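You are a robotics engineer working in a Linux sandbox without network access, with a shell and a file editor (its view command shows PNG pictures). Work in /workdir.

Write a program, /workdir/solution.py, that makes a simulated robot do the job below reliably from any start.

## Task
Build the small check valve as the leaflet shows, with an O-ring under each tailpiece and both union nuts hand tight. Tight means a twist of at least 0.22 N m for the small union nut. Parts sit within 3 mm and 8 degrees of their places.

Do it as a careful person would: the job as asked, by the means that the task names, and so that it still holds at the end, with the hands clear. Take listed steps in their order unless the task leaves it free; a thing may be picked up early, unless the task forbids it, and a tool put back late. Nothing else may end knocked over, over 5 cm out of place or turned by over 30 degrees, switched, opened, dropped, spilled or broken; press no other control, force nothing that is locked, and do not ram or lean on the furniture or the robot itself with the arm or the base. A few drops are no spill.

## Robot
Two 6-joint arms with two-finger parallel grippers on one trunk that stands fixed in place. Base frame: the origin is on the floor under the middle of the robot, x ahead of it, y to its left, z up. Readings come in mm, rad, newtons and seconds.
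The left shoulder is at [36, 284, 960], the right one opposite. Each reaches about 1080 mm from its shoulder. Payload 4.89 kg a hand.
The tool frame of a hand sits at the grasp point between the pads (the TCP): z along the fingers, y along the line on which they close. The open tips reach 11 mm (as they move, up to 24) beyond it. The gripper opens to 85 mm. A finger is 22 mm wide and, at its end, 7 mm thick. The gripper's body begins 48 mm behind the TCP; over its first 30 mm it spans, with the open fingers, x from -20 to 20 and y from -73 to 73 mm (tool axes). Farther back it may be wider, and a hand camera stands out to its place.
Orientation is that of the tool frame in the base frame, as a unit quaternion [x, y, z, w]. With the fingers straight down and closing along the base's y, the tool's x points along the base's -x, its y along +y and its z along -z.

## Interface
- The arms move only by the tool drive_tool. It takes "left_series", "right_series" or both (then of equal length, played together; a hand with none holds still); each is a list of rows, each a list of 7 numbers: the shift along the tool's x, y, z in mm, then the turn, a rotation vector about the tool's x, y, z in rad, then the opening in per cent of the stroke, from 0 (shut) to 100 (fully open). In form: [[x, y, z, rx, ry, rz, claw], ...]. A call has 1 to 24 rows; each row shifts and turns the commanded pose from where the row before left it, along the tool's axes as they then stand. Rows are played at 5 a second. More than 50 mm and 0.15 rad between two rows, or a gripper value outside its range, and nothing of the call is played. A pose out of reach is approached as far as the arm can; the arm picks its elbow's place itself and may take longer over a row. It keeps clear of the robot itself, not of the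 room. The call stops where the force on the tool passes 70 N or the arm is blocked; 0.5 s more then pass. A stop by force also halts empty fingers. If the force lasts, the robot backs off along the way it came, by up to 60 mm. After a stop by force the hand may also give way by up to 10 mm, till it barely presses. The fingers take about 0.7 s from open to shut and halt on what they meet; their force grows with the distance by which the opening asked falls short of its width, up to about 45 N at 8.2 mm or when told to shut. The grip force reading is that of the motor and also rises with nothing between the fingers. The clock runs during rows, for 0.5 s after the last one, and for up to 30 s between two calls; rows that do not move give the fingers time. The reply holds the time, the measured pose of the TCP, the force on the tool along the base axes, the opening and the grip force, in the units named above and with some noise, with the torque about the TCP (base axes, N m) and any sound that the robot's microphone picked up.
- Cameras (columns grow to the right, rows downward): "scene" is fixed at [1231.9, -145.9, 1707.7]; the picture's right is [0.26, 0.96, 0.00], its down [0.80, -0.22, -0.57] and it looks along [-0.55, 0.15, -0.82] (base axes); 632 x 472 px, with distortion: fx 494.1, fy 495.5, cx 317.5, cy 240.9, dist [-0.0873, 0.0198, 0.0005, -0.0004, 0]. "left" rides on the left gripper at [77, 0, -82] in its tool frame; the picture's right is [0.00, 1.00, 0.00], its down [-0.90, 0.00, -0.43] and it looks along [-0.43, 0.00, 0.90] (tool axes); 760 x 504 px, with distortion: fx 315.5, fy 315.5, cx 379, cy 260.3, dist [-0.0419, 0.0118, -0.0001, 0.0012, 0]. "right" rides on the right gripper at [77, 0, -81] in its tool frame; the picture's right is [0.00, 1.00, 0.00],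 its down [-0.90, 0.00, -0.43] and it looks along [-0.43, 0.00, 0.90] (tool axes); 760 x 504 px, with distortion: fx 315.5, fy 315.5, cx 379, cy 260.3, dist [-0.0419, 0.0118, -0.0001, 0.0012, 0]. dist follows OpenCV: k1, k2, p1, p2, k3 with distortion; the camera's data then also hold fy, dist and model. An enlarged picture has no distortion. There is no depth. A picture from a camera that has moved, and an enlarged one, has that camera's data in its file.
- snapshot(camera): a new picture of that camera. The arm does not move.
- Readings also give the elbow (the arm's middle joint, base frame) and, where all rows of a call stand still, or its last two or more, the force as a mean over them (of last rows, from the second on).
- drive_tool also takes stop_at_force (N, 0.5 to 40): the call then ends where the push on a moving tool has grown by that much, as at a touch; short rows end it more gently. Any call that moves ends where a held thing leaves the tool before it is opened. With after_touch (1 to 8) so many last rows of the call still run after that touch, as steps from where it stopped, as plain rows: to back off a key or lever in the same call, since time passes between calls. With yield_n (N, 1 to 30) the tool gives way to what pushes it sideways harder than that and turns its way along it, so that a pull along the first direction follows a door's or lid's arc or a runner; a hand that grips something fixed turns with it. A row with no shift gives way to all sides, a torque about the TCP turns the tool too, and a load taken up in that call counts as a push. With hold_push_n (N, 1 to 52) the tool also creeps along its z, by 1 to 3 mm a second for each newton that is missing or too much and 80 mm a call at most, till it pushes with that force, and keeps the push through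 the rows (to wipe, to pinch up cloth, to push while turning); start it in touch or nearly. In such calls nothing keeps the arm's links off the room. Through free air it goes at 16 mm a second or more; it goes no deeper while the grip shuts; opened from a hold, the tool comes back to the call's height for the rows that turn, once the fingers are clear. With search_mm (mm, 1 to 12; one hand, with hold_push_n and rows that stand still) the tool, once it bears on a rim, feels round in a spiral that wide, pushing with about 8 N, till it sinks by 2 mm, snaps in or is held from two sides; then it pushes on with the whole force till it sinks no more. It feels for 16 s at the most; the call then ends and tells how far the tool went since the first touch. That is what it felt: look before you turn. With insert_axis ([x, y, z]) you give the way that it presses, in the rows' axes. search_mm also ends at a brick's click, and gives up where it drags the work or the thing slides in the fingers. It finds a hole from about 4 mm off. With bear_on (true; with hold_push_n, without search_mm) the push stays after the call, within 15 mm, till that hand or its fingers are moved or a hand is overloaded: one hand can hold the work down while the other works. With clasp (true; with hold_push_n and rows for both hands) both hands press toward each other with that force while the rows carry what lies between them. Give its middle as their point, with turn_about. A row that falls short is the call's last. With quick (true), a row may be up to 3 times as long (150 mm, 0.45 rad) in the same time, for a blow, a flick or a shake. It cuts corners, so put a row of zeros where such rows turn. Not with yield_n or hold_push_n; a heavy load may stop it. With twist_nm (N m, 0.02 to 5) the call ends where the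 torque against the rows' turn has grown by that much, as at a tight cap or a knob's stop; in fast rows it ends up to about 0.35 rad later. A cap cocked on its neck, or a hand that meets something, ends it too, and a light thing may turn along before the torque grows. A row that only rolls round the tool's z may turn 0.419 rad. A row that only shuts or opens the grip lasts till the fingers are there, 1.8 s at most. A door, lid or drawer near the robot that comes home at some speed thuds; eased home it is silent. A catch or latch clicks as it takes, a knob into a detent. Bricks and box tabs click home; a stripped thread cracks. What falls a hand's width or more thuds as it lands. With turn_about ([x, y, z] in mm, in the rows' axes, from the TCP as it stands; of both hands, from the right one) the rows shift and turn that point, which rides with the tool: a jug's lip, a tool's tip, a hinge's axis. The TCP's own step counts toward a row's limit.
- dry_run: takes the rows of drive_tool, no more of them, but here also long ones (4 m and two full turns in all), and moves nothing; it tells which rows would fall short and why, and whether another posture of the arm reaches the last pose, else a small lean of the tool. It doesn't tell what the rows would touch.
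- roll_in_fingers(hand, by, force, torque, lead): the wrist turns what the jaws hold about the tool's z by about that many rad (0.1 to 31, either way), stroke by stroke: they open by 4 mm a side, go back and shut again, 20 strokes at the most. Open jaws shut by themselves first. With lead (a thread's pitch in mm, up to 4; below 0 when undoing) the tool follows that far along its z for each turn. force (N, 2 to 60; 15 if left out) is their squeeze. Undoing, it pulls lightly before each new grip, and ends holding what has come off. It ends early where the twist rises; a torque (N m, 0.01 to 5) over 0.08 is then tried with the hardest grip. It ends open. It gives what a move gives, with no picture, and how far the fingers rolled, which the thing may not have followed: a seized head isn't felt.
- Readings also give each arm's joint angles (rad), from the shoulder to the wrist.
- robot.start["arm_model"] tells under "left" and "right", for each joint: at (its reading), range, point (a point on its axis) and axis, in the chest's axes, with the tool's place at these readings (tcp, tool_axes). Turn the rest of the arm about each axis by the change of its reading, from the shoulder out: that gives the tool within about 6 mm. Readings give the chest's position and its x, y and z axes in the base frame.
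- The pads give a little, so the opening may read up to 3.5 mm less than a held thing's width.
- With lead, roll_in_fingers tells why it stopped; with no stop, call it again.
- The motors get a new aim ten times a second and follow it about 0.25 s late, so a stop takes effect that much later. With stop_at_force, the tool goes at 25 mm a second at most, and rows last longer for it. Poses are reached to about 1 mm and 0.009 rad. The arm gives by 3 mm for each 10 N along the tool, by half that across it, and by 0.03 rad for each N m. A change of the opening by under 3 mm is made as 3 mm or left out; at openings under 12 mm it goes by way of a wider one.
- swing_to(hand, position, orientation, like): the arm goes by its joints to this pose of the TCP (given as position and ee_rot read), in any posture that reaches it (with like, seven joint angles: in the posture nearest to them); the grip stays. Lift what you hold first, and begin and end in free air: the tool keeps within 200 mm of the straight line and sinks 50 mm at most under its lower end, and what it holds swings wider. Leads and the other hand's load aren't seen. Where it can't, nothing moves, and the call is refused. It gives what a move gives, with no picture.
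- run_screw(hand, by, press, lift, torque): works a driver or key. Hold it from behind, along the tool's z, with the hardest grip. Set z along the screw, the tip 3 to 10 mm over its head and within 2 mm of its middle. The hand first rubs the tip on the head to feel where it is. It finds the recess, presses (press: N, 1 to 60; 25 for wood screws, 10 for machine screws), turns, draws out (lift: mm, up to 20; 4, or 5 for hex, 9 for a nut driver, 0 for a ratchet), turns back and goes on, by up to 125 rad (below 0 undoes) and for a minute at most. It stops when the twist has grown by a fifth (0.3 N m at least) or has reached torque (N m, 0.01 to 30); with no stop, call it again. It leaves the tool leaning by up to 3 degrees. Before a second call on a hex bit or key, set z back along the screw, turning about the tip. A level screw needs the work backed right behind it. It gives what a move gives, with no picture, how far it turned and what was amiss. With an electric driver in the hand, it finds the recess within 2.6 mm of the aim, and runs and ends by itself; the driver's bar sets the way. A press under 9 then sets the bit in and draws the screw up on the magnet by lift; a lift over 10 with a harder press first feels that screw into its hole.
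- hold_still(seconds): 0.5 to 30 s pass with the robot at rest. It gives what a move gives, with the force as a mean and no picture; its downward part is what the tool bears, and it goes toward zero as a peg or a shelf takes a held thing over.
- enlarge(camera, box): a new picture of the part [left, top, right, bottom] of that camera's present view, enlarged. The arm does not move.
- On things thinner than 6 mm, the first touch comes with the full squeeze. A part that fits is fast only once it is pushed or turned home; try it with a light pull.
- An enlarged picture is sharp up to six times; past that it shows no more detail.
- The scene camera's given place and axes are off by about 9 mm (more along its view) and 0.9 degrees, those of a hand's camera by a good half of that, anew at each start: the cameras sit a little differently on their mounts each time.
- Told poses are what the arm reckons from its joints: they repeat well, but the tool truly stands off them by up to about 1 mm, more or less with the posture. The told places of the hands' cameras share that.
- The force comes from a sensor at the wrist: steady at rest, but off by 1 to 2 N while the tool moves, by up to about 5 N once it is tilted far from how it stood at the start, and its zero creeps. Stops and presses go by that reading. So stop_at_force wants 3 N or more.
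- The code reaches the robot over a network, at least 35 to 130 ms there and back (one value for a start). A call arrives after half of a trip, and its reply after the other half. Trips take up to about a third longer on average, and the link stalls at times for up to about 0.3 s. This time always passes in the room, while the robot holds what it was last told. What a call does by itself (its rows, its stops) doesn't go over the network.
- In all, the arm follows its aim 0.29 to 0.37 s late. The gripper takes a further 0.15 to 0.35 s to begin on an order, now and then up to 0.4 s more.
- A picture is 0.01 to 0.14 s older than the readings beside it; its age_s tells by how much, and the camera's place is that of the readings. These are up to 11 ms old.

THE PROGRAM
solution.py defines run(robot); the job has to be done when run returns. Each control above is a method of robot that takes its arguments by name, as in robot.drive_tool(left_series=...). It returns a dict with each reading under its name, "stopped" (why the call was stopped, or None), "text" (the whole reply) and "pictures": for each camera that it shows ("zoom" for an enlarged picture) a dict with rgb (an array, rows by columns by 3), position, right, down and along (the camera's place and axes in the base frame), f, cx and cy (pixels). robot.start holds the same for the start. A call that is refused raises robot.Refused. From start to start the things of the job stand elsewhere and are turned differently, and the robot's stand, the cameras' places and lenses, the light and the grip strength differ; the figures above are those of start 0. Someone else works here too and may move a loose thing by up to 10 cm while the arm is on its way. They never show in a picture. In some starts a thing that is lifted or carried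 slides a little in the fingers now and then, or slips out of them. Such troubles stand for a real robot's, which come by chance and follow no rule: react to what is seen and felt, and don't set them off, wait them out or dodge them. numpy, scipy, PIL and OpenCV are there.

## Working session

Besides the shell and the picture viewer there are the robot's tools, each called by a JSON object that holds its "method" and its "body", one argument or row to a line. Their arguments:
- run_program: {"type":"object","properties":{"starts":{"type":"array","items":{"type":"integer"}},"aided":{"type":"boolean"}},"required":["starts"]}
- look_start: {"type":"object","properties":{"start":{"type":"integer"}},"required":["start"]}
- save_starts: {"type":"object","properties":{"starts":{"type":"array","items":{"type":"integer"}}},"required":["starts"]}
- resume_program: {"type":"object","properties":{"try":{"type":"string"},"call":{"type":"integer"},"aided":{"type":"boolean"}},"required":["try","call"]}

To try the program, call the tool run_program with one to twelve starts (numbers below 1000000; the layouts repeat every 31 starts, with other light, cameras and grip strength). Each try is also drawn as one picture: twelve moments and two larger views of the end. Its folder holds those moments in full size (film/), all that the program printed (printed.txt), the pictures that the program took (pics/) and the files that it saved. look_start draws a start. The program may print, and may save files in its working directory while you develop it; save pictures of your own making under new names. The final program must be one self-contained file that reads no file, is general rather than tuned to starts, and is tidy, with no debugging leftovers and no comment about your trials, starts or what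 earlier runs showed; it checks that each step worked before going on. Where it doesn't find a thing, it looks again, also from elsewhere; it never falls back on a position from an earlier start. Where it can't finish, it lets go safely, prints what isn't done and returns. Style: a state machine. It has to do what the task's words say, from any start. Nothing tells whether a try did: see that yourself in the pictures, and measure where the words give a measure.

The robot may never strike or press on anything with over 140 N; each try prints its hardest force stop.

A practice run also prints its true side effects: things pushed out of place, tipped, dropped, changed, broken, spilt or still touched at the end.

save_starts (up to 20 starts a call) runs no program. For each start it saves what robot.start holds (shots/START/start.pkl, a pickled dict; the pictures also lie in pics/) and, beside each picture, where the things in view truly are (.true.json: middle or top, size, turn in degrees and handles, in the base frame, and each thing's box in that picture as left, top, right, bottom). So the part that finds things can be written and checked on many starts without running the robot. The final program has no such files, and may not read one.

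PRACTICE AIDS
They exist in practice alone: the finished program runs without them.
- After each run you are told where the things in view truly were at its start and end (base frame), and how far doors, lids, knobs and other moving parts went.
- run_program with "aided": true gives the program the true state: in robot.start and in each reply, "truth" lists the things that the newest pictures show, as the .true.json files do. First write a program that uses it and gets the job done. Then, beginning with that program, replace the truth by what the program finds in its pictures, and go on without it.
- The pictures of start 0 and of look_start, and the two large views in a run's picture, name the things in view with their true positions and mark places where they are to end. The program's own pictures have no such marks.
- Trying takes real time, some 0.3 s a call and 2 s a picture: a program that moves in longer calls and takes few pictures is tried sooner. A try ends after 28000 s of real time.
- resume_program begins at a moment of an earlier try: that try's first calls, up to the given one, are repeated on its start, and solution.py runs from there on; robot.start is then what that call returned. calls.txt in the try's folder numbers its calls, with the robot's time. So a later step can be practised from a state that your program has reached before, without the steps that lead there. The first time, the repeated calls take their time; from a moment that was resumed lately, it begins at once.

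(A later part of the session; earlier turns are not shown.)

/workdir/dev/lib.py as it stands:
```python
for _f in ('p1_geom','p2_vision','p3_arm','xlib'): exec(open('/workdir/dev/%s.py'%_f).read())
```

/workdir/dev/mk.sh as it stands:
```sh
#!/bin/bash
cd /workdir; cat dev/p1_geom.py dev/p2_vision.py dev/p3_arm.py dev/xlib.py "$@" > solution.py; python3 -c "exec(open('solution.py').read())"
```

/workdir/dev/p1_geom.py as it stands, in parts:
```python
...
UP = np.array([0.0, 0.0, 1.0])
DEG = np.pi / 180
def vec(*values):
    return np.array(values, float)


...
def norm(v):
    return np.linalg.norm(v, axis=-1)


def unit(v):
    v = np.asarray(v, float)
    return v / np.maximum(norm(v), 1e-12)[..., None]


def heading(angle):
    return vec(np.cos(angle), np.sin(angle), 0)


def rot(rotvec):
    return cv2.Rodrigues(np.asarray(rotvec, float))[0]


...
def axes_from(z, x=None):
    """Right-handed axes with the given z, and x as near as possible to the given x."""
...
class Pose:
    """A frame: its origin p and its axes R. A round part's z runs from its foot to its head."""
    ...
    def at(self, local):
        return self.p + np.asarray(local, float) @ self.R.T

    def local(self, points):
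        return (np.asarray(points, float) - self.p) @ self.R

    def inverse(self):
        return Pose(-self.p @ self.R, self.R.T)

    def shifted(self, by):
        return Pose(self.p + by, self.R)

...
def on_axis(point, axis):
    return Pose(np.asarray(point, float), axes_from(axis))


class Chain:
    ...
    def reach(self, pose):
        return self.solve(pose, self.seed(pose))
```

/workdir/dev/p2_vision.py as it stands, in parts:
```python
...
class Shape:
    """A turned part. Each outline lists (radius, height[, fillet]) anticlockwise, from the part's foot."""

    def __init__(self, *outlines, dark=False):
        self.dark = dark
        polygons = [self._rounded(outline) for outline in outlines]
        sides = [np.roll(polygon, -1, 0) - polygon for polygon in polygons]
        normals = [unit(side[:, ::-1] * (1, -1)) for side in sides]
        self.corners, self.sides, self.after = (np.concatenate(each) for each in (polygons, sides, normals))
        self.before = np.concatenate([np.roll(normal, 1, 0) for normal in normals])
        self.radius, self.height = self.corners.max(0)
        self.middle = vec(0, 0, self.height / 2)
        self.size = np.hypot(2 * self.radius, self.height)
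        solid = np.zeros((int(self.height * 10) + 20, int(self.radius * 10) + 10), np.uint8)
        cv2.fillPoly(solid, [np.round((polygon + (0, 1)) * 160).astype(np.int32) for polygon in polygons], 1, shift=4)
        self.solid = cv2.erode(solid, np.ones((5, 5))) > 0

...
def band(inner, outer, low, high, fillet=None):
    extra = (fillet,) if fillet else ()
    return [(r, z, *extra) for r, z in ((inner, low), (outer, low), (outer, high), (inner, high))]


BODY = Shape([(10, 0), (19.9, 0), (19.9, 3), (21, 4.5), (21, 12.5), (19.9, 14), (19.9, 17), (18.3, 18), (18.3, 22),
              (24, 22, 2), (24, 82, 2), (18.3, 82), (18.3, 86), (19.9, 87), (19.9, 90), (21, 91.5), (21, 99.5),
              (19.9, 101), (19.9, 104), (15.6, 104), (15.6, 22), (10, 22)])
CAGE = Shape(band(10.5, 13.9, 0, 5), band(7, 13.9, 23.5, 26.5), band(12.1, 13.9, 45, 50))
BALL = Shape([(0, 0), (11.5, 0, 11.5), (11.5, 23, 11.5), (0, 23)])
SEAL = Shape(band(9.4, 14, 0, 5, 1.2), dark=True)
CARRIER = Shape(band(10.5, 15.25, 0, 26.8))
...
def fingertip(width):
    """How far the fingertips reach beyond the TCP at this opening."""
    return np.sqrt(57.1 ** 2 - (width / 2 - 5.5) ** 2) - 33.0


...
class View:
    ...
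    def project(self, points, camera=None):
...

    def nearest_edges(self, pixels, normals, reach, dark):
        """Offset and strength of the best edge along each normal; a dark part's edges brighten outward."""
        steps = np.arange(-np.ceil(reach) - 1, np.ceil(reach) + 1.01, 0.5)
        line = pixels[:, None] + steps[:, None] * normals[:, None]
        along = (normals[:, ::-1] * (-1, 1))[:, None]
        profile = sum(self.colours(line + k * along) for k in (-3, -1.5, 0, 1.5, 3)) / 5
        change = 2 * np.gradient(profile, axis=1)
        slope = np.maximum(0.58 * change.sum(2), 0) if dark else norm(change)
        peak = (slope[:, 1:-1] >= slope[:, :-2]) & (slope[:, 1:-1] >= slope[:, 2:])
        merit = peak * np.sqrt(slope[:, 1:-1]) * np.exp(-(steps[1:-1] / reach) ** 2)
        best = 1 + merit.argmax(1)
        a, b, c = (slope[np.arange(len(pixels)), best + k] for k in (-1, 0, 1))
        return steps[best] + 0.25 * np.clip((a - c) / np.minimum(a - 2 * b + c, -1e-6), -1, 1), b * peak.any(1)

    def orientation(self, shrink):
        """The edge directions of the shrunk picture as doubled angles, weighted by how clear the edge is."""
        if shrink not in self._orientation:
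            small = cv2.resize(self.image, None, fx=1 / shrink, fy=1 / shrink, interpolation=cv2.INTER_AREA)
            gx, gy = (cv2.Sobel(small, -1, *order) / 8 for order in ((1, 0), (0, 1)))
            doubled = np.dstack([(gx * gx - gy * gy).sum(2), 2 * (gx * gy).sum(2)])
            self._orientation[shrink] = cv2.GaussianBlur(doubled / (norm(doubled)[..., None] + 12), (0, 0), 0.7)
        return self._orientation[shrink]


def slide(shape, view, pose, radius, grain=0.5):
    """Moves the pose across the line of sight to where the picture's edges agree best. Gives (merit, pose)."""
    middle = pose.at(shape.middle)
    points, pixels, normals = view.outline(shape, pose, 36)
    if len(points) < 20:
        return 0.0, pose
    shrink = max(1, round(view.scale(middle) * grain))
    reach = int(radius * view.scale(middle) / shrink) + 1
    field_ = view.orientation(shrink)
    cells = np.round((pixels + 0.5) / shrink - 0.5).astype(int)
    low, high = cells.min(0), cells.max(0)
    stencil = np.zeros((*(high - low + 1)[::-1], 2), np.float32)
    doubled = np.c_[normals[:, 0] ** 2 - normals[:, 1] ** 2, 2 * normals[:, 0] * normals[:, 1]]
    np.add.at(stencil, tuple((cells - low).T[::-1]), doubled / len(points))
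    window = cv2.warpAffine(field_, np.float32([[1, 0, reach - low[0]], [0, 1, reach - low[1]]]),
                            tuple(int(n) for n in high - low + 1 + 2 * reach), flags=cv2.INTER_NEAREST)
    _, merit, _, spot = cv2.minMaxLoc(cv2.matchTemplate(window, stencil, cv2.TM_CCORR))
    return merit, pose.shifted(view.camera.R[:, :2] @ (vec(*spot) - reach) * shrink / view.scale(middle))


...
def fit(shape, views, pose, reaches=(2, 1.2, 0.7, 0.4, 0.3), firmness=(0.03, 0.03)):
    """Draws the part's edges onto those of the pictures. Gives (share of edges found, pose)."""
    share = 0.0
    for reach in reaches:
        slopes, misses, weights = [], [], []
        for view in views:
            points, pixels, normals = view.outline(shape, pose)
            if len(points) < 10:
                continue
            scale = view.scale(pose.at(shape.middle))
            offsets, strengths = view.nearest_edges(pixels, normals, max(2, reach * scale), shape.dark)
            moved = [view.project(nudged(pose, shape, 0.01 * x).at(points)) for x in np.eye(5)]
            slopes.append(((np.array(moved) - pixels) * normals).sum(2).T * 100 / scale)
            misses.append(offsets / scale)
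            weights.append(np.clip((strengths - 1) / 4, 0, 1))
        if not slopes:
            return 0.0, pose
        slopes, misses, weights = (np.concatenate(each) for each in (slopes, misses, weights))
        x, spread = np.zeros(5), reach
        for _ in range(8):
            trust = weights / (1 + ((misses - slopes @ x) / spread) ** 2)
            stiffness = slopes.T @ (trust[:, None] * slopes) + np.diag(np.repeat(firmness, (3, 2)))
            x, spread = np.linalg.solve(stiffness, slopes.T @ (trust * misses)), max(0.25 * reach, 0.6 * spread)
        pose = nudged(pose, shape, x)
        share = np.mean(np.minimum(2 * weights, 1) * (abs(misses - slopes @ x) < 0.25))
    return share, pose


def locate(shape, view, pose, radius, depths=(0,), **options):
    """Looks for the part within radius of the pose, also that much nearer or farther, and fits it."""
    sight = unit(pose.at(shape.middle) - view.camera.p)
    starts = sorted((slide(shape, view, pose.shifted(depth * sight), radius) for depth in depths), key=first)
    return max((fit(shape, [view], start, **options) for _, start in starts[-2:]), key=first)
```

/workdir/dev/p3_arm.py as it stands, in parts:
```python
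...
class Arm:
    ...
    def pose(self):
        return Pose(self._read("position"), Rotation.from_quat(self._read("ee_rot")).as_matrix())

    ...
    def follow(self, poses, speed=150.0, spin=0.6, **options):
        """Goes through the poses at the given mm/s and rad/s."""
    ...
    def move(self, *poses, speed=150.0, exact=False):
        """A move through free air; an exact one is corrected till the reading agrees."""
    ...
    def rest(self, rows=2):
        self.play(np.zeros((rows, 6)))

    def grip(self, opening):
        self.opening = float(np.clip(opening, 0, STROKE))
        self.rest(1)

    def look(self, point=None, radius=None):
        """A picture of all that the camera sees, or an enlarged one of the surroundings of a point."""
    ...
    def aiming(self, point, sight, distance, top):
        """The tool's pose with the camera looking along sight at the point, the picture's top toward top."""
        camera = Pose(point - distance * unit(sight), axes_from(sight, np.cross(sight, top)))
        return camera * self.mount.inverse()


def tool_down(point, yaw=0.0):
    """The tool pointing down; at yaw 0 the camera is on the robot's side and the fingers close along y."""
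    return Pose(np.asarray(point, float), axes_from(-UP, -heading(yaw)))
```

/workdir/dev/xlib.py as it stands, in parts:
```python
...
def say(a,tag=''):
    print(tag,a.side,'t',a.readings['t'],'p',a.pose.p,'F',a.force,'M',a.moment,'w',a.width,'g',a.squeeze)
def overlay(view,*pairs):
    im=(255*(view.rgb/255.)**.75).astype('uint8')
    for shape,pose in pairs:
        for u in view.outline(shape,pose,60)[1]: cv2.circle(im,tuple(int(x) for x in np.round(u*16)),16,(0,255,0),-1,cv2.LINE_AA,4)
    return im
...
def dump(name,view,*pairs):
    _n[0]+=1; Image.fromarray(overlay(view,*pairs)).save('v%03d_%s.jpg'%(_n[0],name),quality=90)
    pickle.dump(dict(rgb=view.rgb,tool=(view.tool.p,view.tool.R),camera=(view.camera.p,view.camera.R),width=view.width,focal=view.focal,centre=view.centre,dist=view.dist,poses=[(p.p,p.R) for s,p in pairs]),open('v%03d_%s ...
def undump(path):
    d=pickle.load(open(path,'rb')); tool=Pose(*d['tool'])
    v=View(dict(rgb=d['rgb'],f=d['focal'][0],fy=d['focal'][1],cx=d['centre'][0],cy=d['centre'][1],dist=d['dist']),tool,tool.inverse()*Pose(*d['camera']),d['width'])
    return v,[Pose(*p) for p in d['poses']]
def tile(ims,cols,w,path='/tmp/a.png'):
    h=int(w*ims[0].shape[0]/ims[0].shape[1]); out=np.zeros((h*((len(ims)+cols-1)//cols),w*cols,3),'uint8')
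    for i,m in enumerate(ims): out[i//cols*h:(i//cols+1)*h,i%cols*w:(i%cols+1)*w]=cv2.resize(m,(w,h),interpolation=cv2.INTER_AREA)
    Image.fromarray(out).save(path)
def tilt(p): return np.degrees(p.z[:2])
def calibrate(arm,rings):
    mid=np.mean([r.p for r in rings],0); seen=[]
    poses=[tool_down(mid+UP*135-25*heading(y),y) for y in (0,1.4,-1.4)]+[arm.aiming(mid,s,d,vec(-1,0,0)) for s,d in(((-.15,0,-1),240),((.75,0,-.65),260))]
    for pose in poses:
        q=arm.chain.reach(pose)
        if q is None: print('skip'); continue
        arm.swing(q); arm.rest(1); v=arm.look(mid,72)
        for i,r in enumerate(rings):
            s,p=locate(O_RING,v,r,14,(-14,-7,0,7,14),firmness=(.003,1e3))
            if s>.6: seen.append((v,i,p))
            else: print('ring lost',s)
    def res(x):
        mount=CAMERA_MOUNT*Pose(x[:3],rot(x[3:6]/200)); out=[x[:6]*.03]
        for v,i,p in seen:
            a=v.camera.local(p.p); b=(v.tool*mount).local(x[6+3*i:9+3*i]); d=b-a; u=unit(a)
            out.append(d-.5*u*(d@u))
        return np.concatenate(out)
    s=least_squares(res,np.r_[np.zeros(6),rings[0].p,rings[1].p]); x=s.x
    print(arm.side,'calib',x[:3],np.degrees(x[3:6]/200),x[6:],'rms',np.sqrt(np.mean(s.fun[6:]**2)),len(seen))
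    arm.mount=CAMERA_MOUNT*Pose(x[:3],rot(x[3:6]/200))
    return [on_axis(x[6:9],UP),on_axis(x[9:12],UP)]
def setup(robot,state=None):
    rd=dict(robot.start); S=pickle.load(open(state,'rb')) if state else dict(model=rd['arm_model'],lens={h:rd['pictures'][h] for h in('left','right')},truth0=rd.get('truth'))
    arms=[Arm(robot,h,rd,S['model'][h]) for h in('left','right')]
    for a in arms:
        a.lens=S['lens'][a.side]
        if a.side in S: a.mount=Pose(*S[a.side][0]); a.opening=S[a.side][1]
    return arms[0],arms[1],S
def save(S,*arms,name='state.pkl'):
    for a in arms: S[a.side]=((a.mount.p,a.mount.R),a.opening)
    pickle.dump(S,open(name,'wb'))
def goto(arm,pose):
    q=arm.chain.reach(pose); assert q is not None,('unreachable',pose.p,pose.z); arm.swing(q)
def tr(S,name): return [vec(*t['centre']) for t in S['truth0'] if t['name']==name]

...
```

View /tmp/a.png

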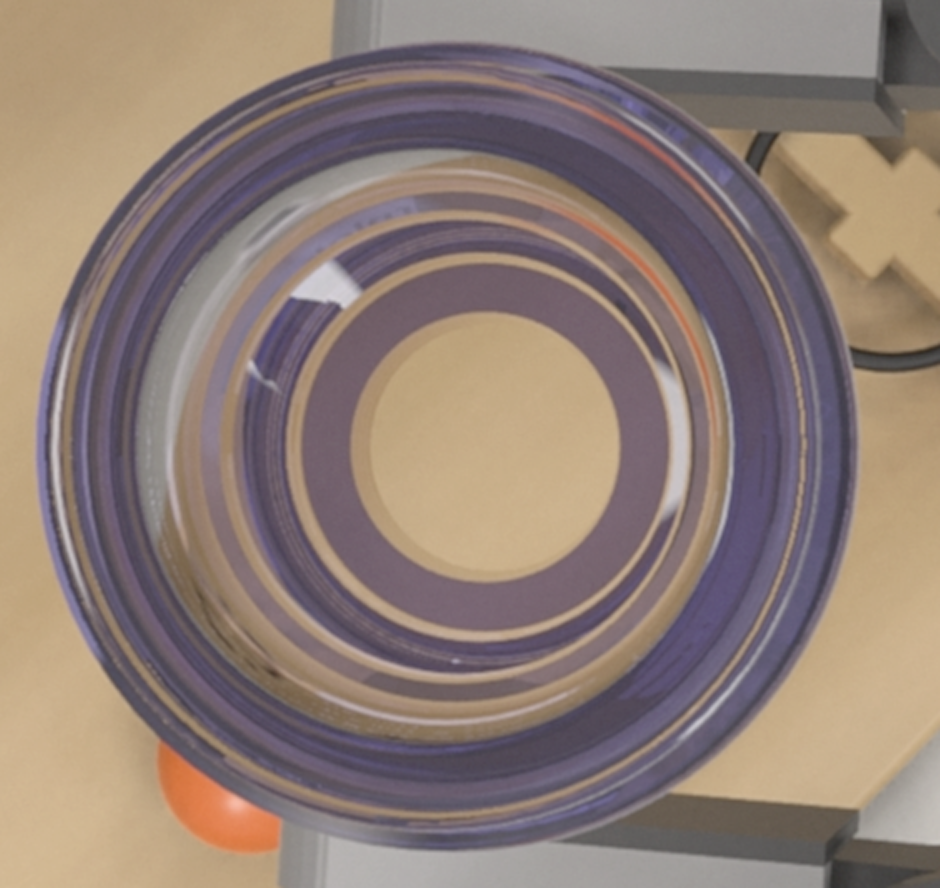

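```bash
cd /workdir && python3 - <<'EOF'
s=open('dev/p2_vision.py').read()
s=s.replace('''    """A turned part. Each outline lists (radius, height[, fillet]) anticlockwise, from the part's foot."""

    def __init__(self, *outlines, dark=False):
        self.dark = dark
''','''    """A turned part. Each outline lists (radius, height[, fillet]) anticlockwise, from the part's foot.

    A tint is a mix of red, green and blue that is stronger in the part than in whatever lies beside it.
    """

    def __init__(self, *outlines, tint=None):
        self.tint = tint
''')
s=s.replace("dark=True","tint=BLACK").replace("shape.dark","shape.tint")
s=s.replace('''reach, dark):
        """Offset and strength of the best edge along each normal; a dark part's edges brighten outward."""''','''reach, tint):
        """Offset and strength of the best edge along each normal."""''')
s=s.replace("np.maximum(0.58 * change.sum(2), 0) if dark else norm(change)","np.maximum(-change @ tint, 0) if tint else norm(change)")
a=s.index("BODY = Shape("); b=s.index("CAGE = ")
s=s[:a]+'''BLACK, PURPLE, ORANGE = (-0.58, -0.58, -0.58), (-0.3, -1.0, 0.9), (0.8, -0.6, -0.3)
BODY_OUTSIDE = [(19.8, 0), (19.8, 3), (21, 4.5), (21, 12.5), (19.8, 14), (19.8, 17.5, 0.9), (18.3, 17.5, 0.3),
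                (18.3, 22, 0.3), (24, 22, 2), (24, 82, 2), (18.3, 82, 0.3), (18.3, 86.5, 0.3), (19.8, 86.5, 0.9),
                (19.8, 90), (21, 91.5), (21, 99.5), (19.8, 101), (19.8, 104)]
BODY = Shape([(10.5, 0), *BODY_OUTSIDE, (15.6, 104), (15.6, 21, 0.3), (14.4, 21, 0.3), (14.4, 22), (10.5, 22)],
             tint=PURPLE)
LEDGE = Shape(band(10.5, 14.4, 21.5, 22), tint=PURPLE)
'''+s[b:]
s=s.replace("(0, 23)])","(0, 23)], tint=ORANGE)")
a=s.index("    def orientation("); b=s.index("def slide(")
s=s[:a]+'''    def orientation(self, shrink, tint):
        """Edge directions in the shrunk picture, as long as the edge is clear; doubled angles without a tint."""
        if (shrink, tint) not in self._orientation:
            small = cv2.resize(self.image, None, fx=1 / shrink, fy=1 / shrink, interpolation=cv2.INTER_AREA)
            gx, gy = (cv2.Sobel(small, -1, *order) / 8 for order in ((1, 0), (0, 1)))
            if tint:
                ways = -np.dstack([gx @ tint, gy @ tint]).astype(np.float32)
            else:
                ways = np.dstack([(gx * gx - gy * gy).sum(2), 2 * (gx * gy).sum(2)])
            ways /= norm(ways)[..., None] + (6 if tint else 12)
            self._orientation[shrink, tint] = cv2.GaussianBlur(ways, (0, 0), 0.7)
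        return self._orientation[shrink, tint]


'''+s[b:]
s=s.replace("view.orientation(shrink)","view.orientation(shrink, shape.tint)").replace("doubled / len(points))","(normals if shape.tint else doubled) / len(points))")
s+='''

def locate_bore(view, pose):
    """The empty body seen straight down its bore: the mouth and the ledge far below it give its axis."""
    _, ledge = slide(LEDGE, view, pose, 12)
    _, mouth = slide(MOUTH, view, pose, 9)
    low, high = ledge.at(22 * UP), mouth.at(100 * UP)
    return fit(BODY, [view], on_axis(high - 100 * unit(high - low), high - low), (0.8, 0.6, 0.4, 0.3))
'''
s=s.replace("CAGE = Shape(","MOUTH = Shape([(15.6, 103), (24, 80), (24, 81), (15.6, 104)], tint=PURPLE)\nCAGE = Shape(")
s=s.replace("MOUTH = Shape([(15.6, 103), (24, 80), (24, 81), (15.6, 104)], tint=PURPLE)","MOUTH = Shape([(23, 80), (24, 80), (24, 81), (17, 104), (15.6, 104)], tint=PURPLE)")
open('dev/p2_vision.py','w').write(s)
s=open('dev/xlib.py').read()
s=s.replace("(-14,-7,0,7,14)","(-21,-14,-7,0,7,14,21)")
open('dev/xlib.py','w').write(s)
EOF
cat > /tmp/t.py <<'EOF'
exec(open('/workdir/dev/lib.py').read())
D='/workdir/runs/008_start0/'; ims=[]
v,(p,)=undump(D+'v001_body.pkl'); s,p=locate(BODY,v,on_axis(vec(707,149,785),vec(0,1,0)),8,(-21,-14,-7,0,7)); print(s,p.at(BODY.middle),p.z); ims.append(overlay(v,(BODY,p)))
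v,(p,)=undump(D+'v002_holder.pkl'); s,p=locate(BODY,v,p,8,(-21,-14,-7,0,7)); print(s,p.at(BODY.middle),p.z); ims.append(overlay(v,(BODY,p)))
v,(p,)=undump(D+'v003_mouth.pkl'); s,p=locate_bore(v,p); print(s,p.at(104*UP),tilt(p)); ims.append(overlay(v,(BODY,p)))
v2,_=undump(D+'v004_mouth.pkl'); s,p2=fit(BODY,[v2],p); print(s,p2.at(104*UP),tilt(p2)); ims.append(overlay(v2,(BODY,p2)))
s,p2=fit(BODY,[v,v2],p); print(s,p2.at(104*UP),tilt(p2))
tile(ims,2,760)
EOF
python3 /tmp/t.py
```

```text
0.682074199059997 [710.38 202.33 790.24] [0.   1.   0.01]
0.38557671935190796 [513.02  27.06 954.44] [-0.01  0.03  1.  ]
0.7085705957294982 [ 523.52   16.54 1004.5 ] [ 1.69 -1.51]
0.5092107545961893 [ 522.81   17.09 1006.22] [ 1.74 -0.31]
0.6263840235317086 [ 522.89   17.12 1005.55] [ 1.32 -1.18]
```

View /tmp/a.png

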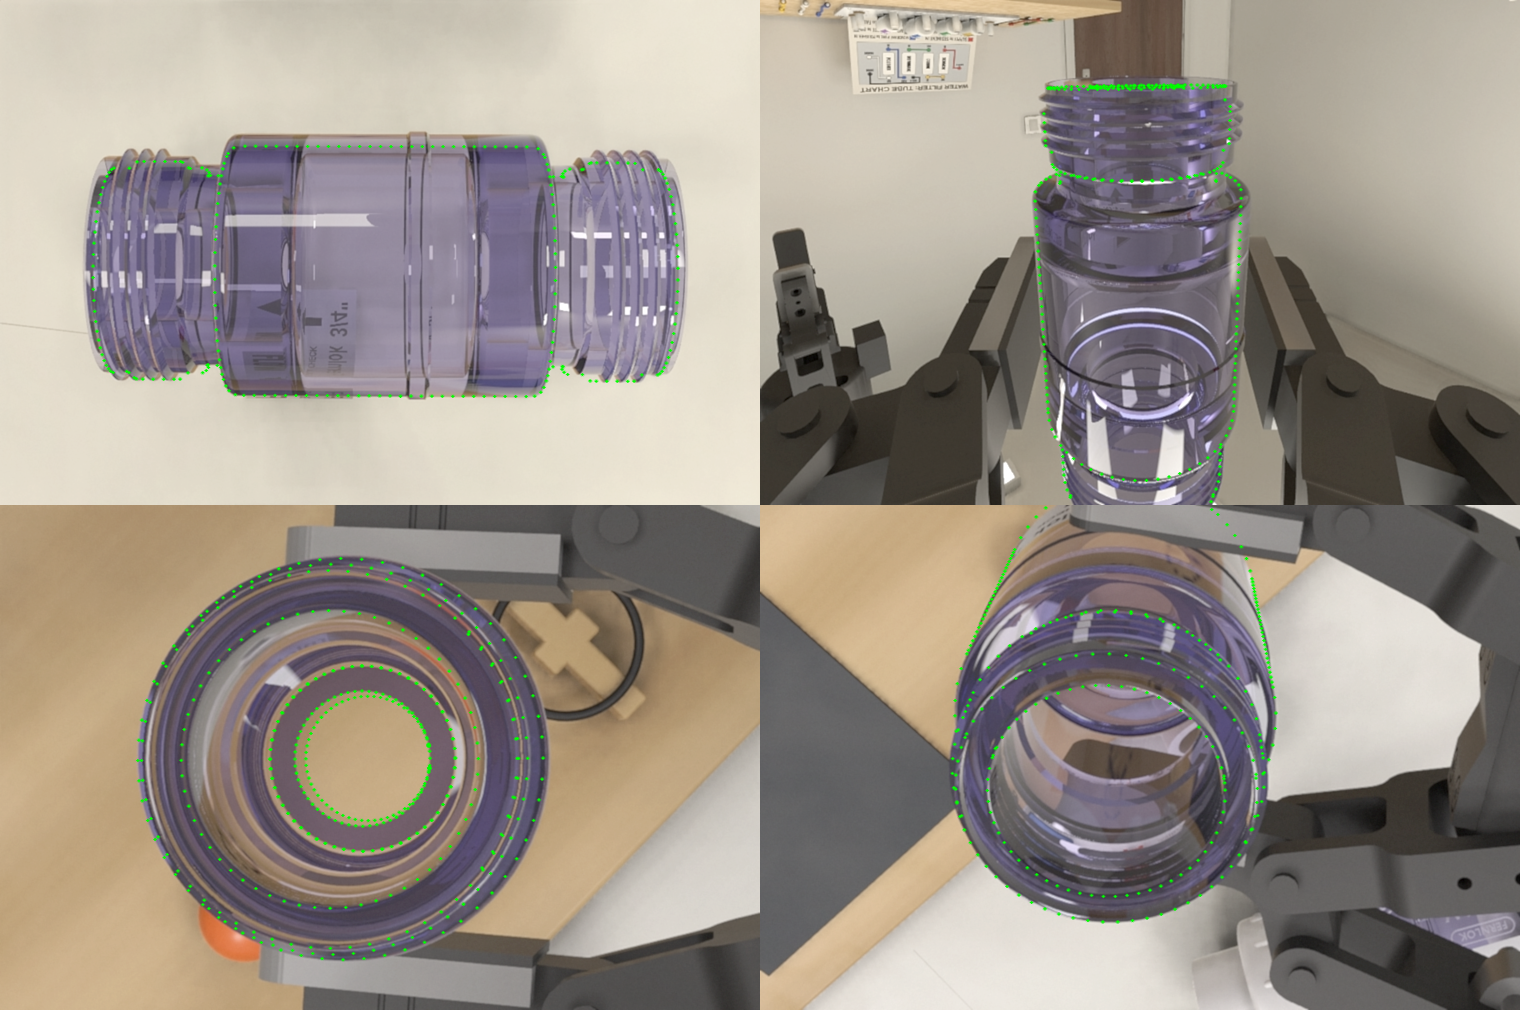

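```bash
cd /workdir && tail -5 runs/008_start0/calls.txt && cat >> dev/xlib.py <<'EOF'

def see(R,shape,guess,name,yaw=0.):
    mid=guess.at(shape.middle); vs=[]
    for sight in ((0.1,0,-1),(.6,0,-.8)):
        s=rot(UP*yaw)@vec(*sight); pose=R.aiming(mid,s,235,-heading(yaw))
        if R.chain.reach(pose) is None: continue
        goto(R,pose); R.rest(1); vs.append(R.look(mid,shape.size/2+10))
    s,p=locate(shape,vs[0],guess,5,(-3,0,3)); s,p=fit(shape,vs,p)
    print(name,'share %.2f'%s,p.at(shape.middle),tilt(p))
    for v in vs: dump(name,v,(shape,p))
    return p
def inhand(R,shape,held,name):
    p=R.pose*held; v=R.look(p.at(shape.middle),shape.size/2+5); s,p=locate(shape,v,p,4); dump('hand_'+name,v,(shape,p)); h=v.tool.inverse()*p
    print(' in hand',name,'share %.2f'%s,h.at(shape.middle),np.degrees(h.z[:2]),'expected',held.at(shape.middle),np.degrees(held.z[:2]),'w',R.width,'g',R.squeeze); return h
def pick(R,shape,p,tipz,w,close,yaw,name,lean=0.):
    z=rot(axes_from(-p.z,-heading(yaw))[:,1]*lean)@-p.z
    g=Pose(p.at(tipz*UP)-z*fingertip(w),axes_from(z,-heading(yaw)))
    goto(R,g.shifted(-z*50)); R.grip(min(85,w+14)); R.move(g.shifted(-z*25),exact=True); R.move(g,speed=50,exact=True)
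    R.grip(close); say(R,' gripped'); held=R.pose.inverse()*p
    R.move(g.shifted(UP*50),speed=60)
    return inhand(R,shape,held,name)
def over(R,held,target,yaw):
    t=Pose(target.p,axes_from(target.z,heading(yaw))); h=Pose(held.p,axes_from(held.z,vec(-1,0,0)))
    return t*h.inverse()
def peek(R,body,name,d=170):
    mouth=body.at(104*UP); goto(R,R.aiming(mouth,-body.z,d,vec(-.7,-.7,0))); R.move(R.aiming(mouth,-body.z,d,vec(-.7,-.7,0)),exact=True); R.rest(1); v=R.look(mouth,24); dump(name,v); return v
def tell(R,*names):
    R.rest(1); T=R.readings.get('truth',[])
    print('   truth',[(t['name'].split()[-1],t['centre'],t['tilt']) for t in T if 'centre' in t and t['centre'][2]>860 and 'leaf' not in t['name']])
EOF
cat > dev/e6.py <<'EOF'
def run(robot):
    L,R,S=setup(robot,'/workdir/runs/008_start0/state.pkl')
    station=L.pose; park=station.shifted(vec(-100,150,90)); body=Pose(*S['body'])
    R.move(R.pose.shifted(UP*40))
    s,body=locate_bore(peek(R,body,'bore'),body); print(s,body.at(104*UP),tilt(body))
    v=peek(R,body,'bore'); s,body=locate_bore(v,body); print(s,body.at(104*UP),tilt(body))
    vs=[]
    for yaw in (-1.2,0.37,1.94,3.3):
        t=tool_down(body.at(104*UP)+UP*55,yaw); goto(R,t); R.move(t,exact=True); R.rest(1); v=R.look(body.at(98*UP),30); vs.append(v)
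        s,b=fit(BODY,[v],body,firmness=(.03,100)); print(yaw,s,b.at(104*UP),tilt(b)); dump('obl',v,(BODY,b))
    s,body=fit(BODY,vs,body,firmness=(.03,100)); print(s,body.at(104*UP),tilt(body)); S['body']=(body.p,body.R); S['station']=(station.p,station.R)
    goto(R,tool_down(vec(560,-150,1080),.5))
    def back(): L.move(station,exact=True)
    def away(): R.move(R.pose.shifted(UP*40)); goto(R,tool_down(vec(560,-170,1080),.5)); L.move(park)
    L.move(park)
    p=see(R,CAGE,on_axis(tr(S,'grey ball cage')[0]-25*UP,UP),'cage',.5)
    h=pick(R,CAGE,p,38,28,0,.6,'cage',lean=-.2)
    goto(R,tool_down(vec(600,-150,1100),.5)); back()
    at=lambda z,h:over(R,h,on_axis(body.at(z*UP),body.z),.8)
    goto(R,at(125,h)); h=inhand(R,CAGE,h,'cage'); R.move(at(110,h),exact=True)
    print(R.follow([at(70,h)],speed=15,stop_at_force=4)); say(R,'cage in'); print(body.local((R.pose*h).p))
    R.grip(38); print(R.readings['text'][-300:]); R.move(R.pose.shifted(UP*30)); peek(R,body,'cage_in'); tell(R); dump('side',L.look(body.at(60*UP),55)); away()
    p=see(R,BALL,on_axis(tr(S,'orange check ball')[0]-11.5*UP,UP),'ball',.5); p=on_axis(p.at(BALL.middle)-11.5*UP,UP)
    h=pick(R,BALL,p,8,23,0,.6,'ball'); h=on_axis(h.at(BALL.middle)+11.5*UP,-UP)
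    R.move(R.pose.shifted(UP*100)); goto(R,tool_down(vec(600,-150,1100),.5)); back()
    goto(R,at(120,h)); R.move(at(105,h),exact=True)
    print(R.follow([at(97,h)],speed=15,stop_at_force=4)); say(R,'ball in')
    R.grip(32); R.move(R.pose.shifted(UP*30)); peek(R,body,'ball_in'); tell(R); away()
    p=see(R,SEAL,on_axis(tr(S,'thick seat seal')[0]-2.5*UP,UP),'seal',.5)
    save(S,L,R); S['seal']=(p.p,p.R); save(S,L,R)
    h=pick(R,SEAL,p,1.0,28,25,1.57,'seal')
    R.move(R.pose.shifted(UP*60)); goto(R,tool_down(vec(600,-150,1100),.5)); back()
    goto(R,at(125,h)); h=inhand(R,SEAL,h,'seal'); R.move(at(108,h),exact=True)
    print(R.follow([at(101,h)],speed=4,stop_at_force=3)); say(R,'seal in'); print(body.local((R.pose*h).p))
    R.grip(36); R.move(R.pose.shifted(UP*30)); peek(R,body,'seal_in'); tell(R); away()
    save(S,L,R)
EOF
dev/mk.sh dev/e6.py
```

```text
80 126.7 s drive_tool
81 126.8 s enlarge
82 129.1 s drive_tool
83 130.1 s drive_tool
84 130.1 s enlarge
```

{"method": "resume_program", "body": {
  "try": "008_start0",
  "call": 83,
  "aided": true
}}

```text
start 0: the program crashed; ended at 186 s after 46 calls; force stops 0; side effects: cv body is still touched; picture: runs/009_start0/film.png
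truly, at the start (base frame, mm): clear valve body middle [707.0, 201.0, 785.0], turned 179.0 degrees; grey ball cage middle [867.0, 45.0, 795.0], turned 73.0 degrees; orange check ball middle [568.0, 25.0, 781.0], turned -104.0 degrees; thick seat seal middle [795.0, -60.0, 781.0], turned 0.0 degrees; small tailpiece middle [591.0, -102.0, 783.0], turned -156.0 degrees; small tailpiece middle [499.0, -114.0, 781.0], turned 12.0 degrees; white seat carrier middle [561.0, 102.0, 778.0], turned 173.0 degrees; thin o-ring middle [465.0, 35.0, 780.0], turned 0.0 degrees; small union nut middle [856.0, -48.0, 782.0], turned -6.0 degrees; thin o-ring middle [465.0, -50.0, 780.0], turned 0.0 degrees; small union nut middle [967.0, -110.0, 779.0], turned 156.0 degrees; clear check valve middle [550.0, 224.0, 791.0], turned 66.0 degrees; inlet union nut middle [495.0, 248.0, 791.0], turned -114.0 degrees; inlet tailpiece middle [478.0, 256.0, 791.0], turned 66.0 degrees; outlet union nut middle [606.0, 199.0, 791.0], turned 66.0 degrees; outlet tailpiece middle [623.0, 191.0, 791.0], turned -114.0 degrees
truly, at the end (base frame, mm): clear valve body middle [434.0, 149.0, 1033.0], turned -10.0 degrees; grey ball cage middle [867.0, 45.0, 795.0], turned 73.0 degrees; orange check ball middle [568.0, 25.0, 781.0], turned -104.0 degrees; thick seat seal middle [795.0, -60.0, 781.0], turned 0.0 degrees; small tailpiece middle [591.0, -102.0, 783.0], turned -156.0 degrees; small tailpiece middle [499.0, -114.0, 781.0], turned 12.0 degrees; white seat carrier middle [561.0, 102.0, 778.0], turned 173.0 degrees; thin o-ring middle [466.0, 35.0, 780.0], turned 0.0 degrees; small union nut middle [856.0, -48.0, 782.0], turned -6.0 degrees; thin o-ring middle [465.0, -50.0, 780.0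], turned 0.0 degrees; small union nut middle [967.0, -110.0, 779.0], turned 156.0 degrees; inlet tailpiece middle [478.0, 256.0, 791.0], turned 66.0 degrees; inlet union nut middle [495.0, 248.0, 791.0], turned -114.0 degrees; clear check valve middle [550.0, 224.0, 791.0], turned 66.0 degrees; outlet union nut middle [606.0, 199.0, 791.0], turned 66.0 degrees; outlet tailpiece middle [623.0, 191.0, 791.0], turned -114.0 degrees
truly, parts that move: desk sign back leaf turns from -20 (shut) to 0 (open) degrees: 0 at the start, 0 to 0 on the way, 0 at the end
0.6865913934293001 [ 524.31   16.31 1002.06] [ 2.16 -1.82]
0.6573061508658046 [ 522.09   17.83 1004.31] [ 0.82 -0.91]
-1.2 0.3932867832012005 [ 522.05   17.99 1006.36] [ 0.17 -1.32]
0.37 0.44511870006183246 [ 521.13   17.   1007.91] [ 0.66 -0.62]
1.94 0.5854930735470957 [ 522.43   17.01 1004.73] [ 0.69 -1.51]
3.3 0.5147135649408613 [ 522.68   16.56 1005.02] [ 1.02 -1.05]
0.41560001886478987 [ 522.68   16.76 1005.51] [ 0.6  -1.47]
Traceback (most recent call last):
  File "solution.py", line 620, in run
    L.move(park)
    ~~~~~~^^^^^^
  File "solution.py", line 472, in move
    raise Blocked(f"the {self.side} arm was stopped: {stopped}")
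<run_path>.Blocked: the left arm was stopped: None
```

```bash
cd /workdir; cat > /tmp/t.py <<'EOF'
exec(open('/workdir/dev/lib.py').read())
import glob
ims=[]
for f in sorted(glob.glob('/workdir/runs/009_start0/v*.pkl')):
    v,p=undump(f)
    if not p: p=[locate_bore(v,on_axis(vec(521,19,900),UP))[1]]
    ims.append(overlay(v,(BODY,p[0]))[:,110:650])
tile(ims,3,620)
EOF
python3 /tmp/t.py
```

```text
(no output)
```

View /tmp/a.png

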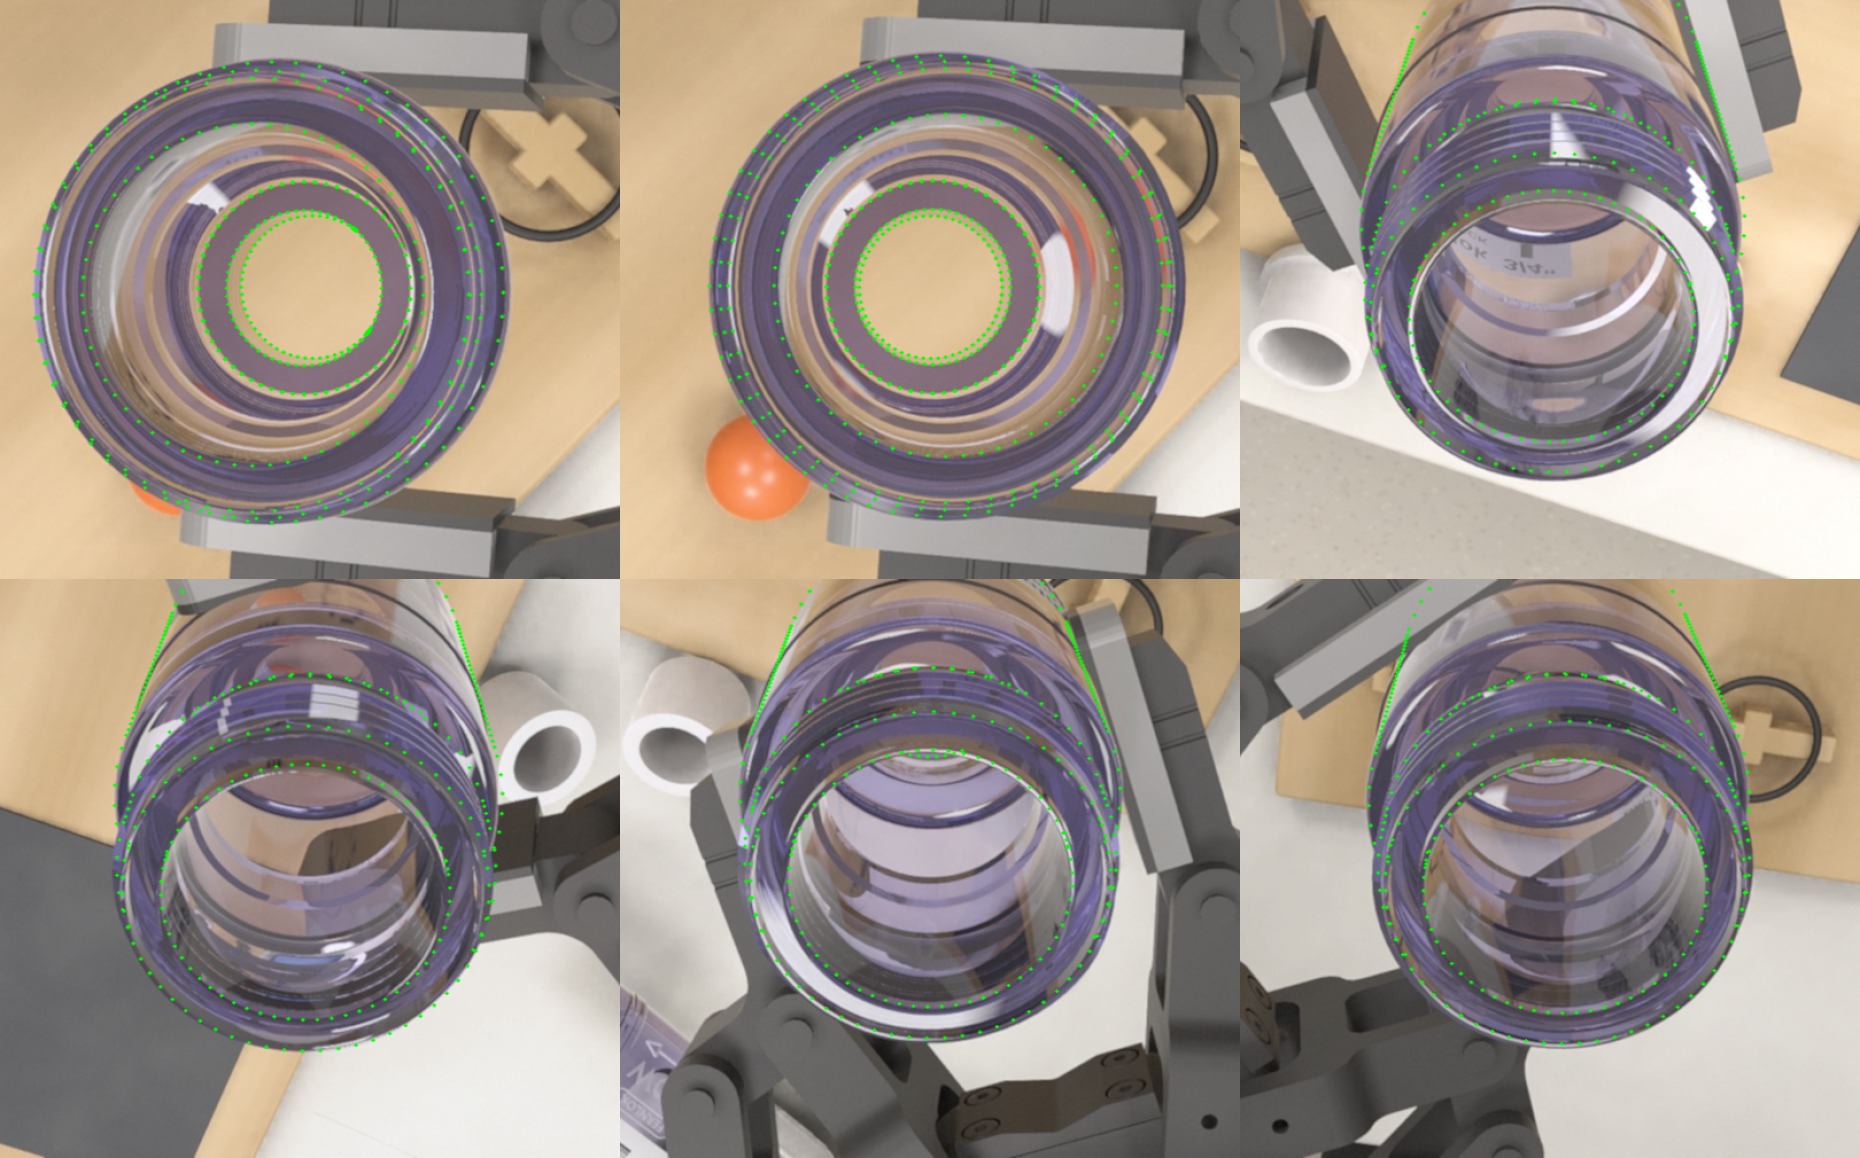

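```bash
cd /workdir; cat > /tmp/t.py <<'EOF'
exec(open('/workdir/dev/lib.py').read())
import glob
from scipy.optimize import minimize
vs=[undump(f)[0] for f in sorted(glob.glob('/workdir/runs/009_start0/v*.pkl'))]
def fld(v):
    gx,gy=(cv2.Sobel(v.image,-1,*o)/8 for o in((1,0),(0,1)))
    d=np.dstack([(gx*gx-gy*gy).sum(2),2*(gx*gy).sum(2)]); m=np.sqrt(norm(d))
    return (unit(d)*(m/(cv2.GaussianBlur(m,(0,0),3)+1))[...,None]).astype(np.float32)
F=[fld(v) for v in vs]
ph=np.arange(120)*np.pi/60; E=np.c_[np.cos(ph),np.sin(ph),0*ph]; T=np.c_[-np.sin(ph),np.cos(ph),0*ph]
def score(i,pose,rz):
    v=vs[i]; rz=np.array(rz,float); P=pose.at(rz[:,:1,None]*E+rz[:,1:,None]*UP); u=v.project(P); t=unit(v.project(P+.05*T@pose.R.T)-u)
    f=cv2.remap(F[i],u[...,0].astype('f'),u[...,1].astype('f'),cv2.INTER_LINEAR)
    return (-(f[...,0]*(t[...,0]**2-t[...,1]**2)+f[...,1]*2*t[...,0]*t[...,1])).mean(1)
ax=unit(vec(np.tan(1.3*DEG),np.tan(-1.25*DEG),1))
rs=np.arange(15,20.4,.1)
def conc(i,c): s=score(i,on_axis(c,ax),np.c_[rs,0*rs]); return np.mean(np.maximum(s,0)**4)
best=[]
for i in range(6):
    b=max(((conc(i,vec(x,y,1005)),x,y) for x in np.arange(521.5,524.5,.15) for y in np.arange(15.5,18.3,.15))); print(i,np.array(b))
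    s=score(i,on_axis(vec(b[1],b[2],1005),ax),np.c_[rs,0*rs]); print('   ',' '.join('%.1f:%.2f'%(rs[k],s[k]) for k in range(1,len(rs)-1) if s[k]>s[k-1] and s[k]>=s[k+1]))
b=max(((sum(conc(i,vec(x,y,z)) for i in range(2,6)),x,y,z) for x in np.arange(522,523.6,.2) for y in np.arange(16,17.8,.2) for z in np.arange(1003,1007,.3))); print(np.array(b))
r=minimize(lambda c:-sum(conc(i,c) for i in range(2,6)),b[1:],method='Nelder-Mead',options=dict(initial_simplex=np.array(b[1:])+np.r_[np.zeros((1,3)),.15*np.eye(3)])); print(r.x,r.fun)
R,Zs=np.arange(14,23,.05),np.arange(2,-6,-.05)
M=np.array([sum(score(i,on_axis(r.x,ax),np.c_[R,z+0*R]) for i in range(2,6))/4 for z in Zs])
im=cv2.applyColorMap(cv2.resize(np.clip((M-.3)*255/.9,0,255).astype('uint8'),None,fx=4,fy=4),cv2.COLORMAP_JET)[...,::-1].copy()
for k in range(14,23): cv2.putText(im,str(k),((k-14)*80,15),0,.5,(255,255,255)); im[20:30,(k-14)*80]=255
for k in range(2,-6,-1): cv2.putText(im,str(k),(12,(2-k)*80+5),0,.5,(255,255,255)); im[(2-k)*80,:10]=255
Image.fromarray(im).save('/tmp/a.png')
EOF
python3 /tmp/t.py
```

```text
0 [  0.59 522.85  17.3 ]
    15.5:1.30 16.3:0.68 16.9:0.59 17.9:0.94 19.1:1.41 19.5:1.07 20.2:1.00
1 [  0.76 522.85  17.3 ]
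    15.6:1.43 16.3:0.80 16.8:0.46 17.4:0.92 17.8:1.00 18.3:0.69 19.1:1.68 19.5:0.98 19.9:0.90 20.2:1.19
2 [  0.59 523.    16.1 ]
    15.6:0.97 16.1:1.38 17.2:0.52 17.8:0.44 18.4:0.41 19.9:1.50
3 [  0.32 523.    17.15]
    15.5:1.24 16.0:0.76 16.9:0.64 17.8:0.58 18.8:0.54 19.5:0.82 20.1:1.17
4 [  0.45 522.55  17.3 ]
    15.6:0.90 16.1:1.41 18.3:0.81 19.4:0.87 20.0:1.21
5 [  0.4  522.4   16.55]
    15.5:1.27 15.9:0.81 16.2:0.80 16.8:0.65 18.0:0.66 19.0:0.62 19.5:0.98 20.0:1.27
[   1.54  522.8    16.8  1006.3 ]
[ 522.75   16.78 1006.19] -1.5892545820730388
```

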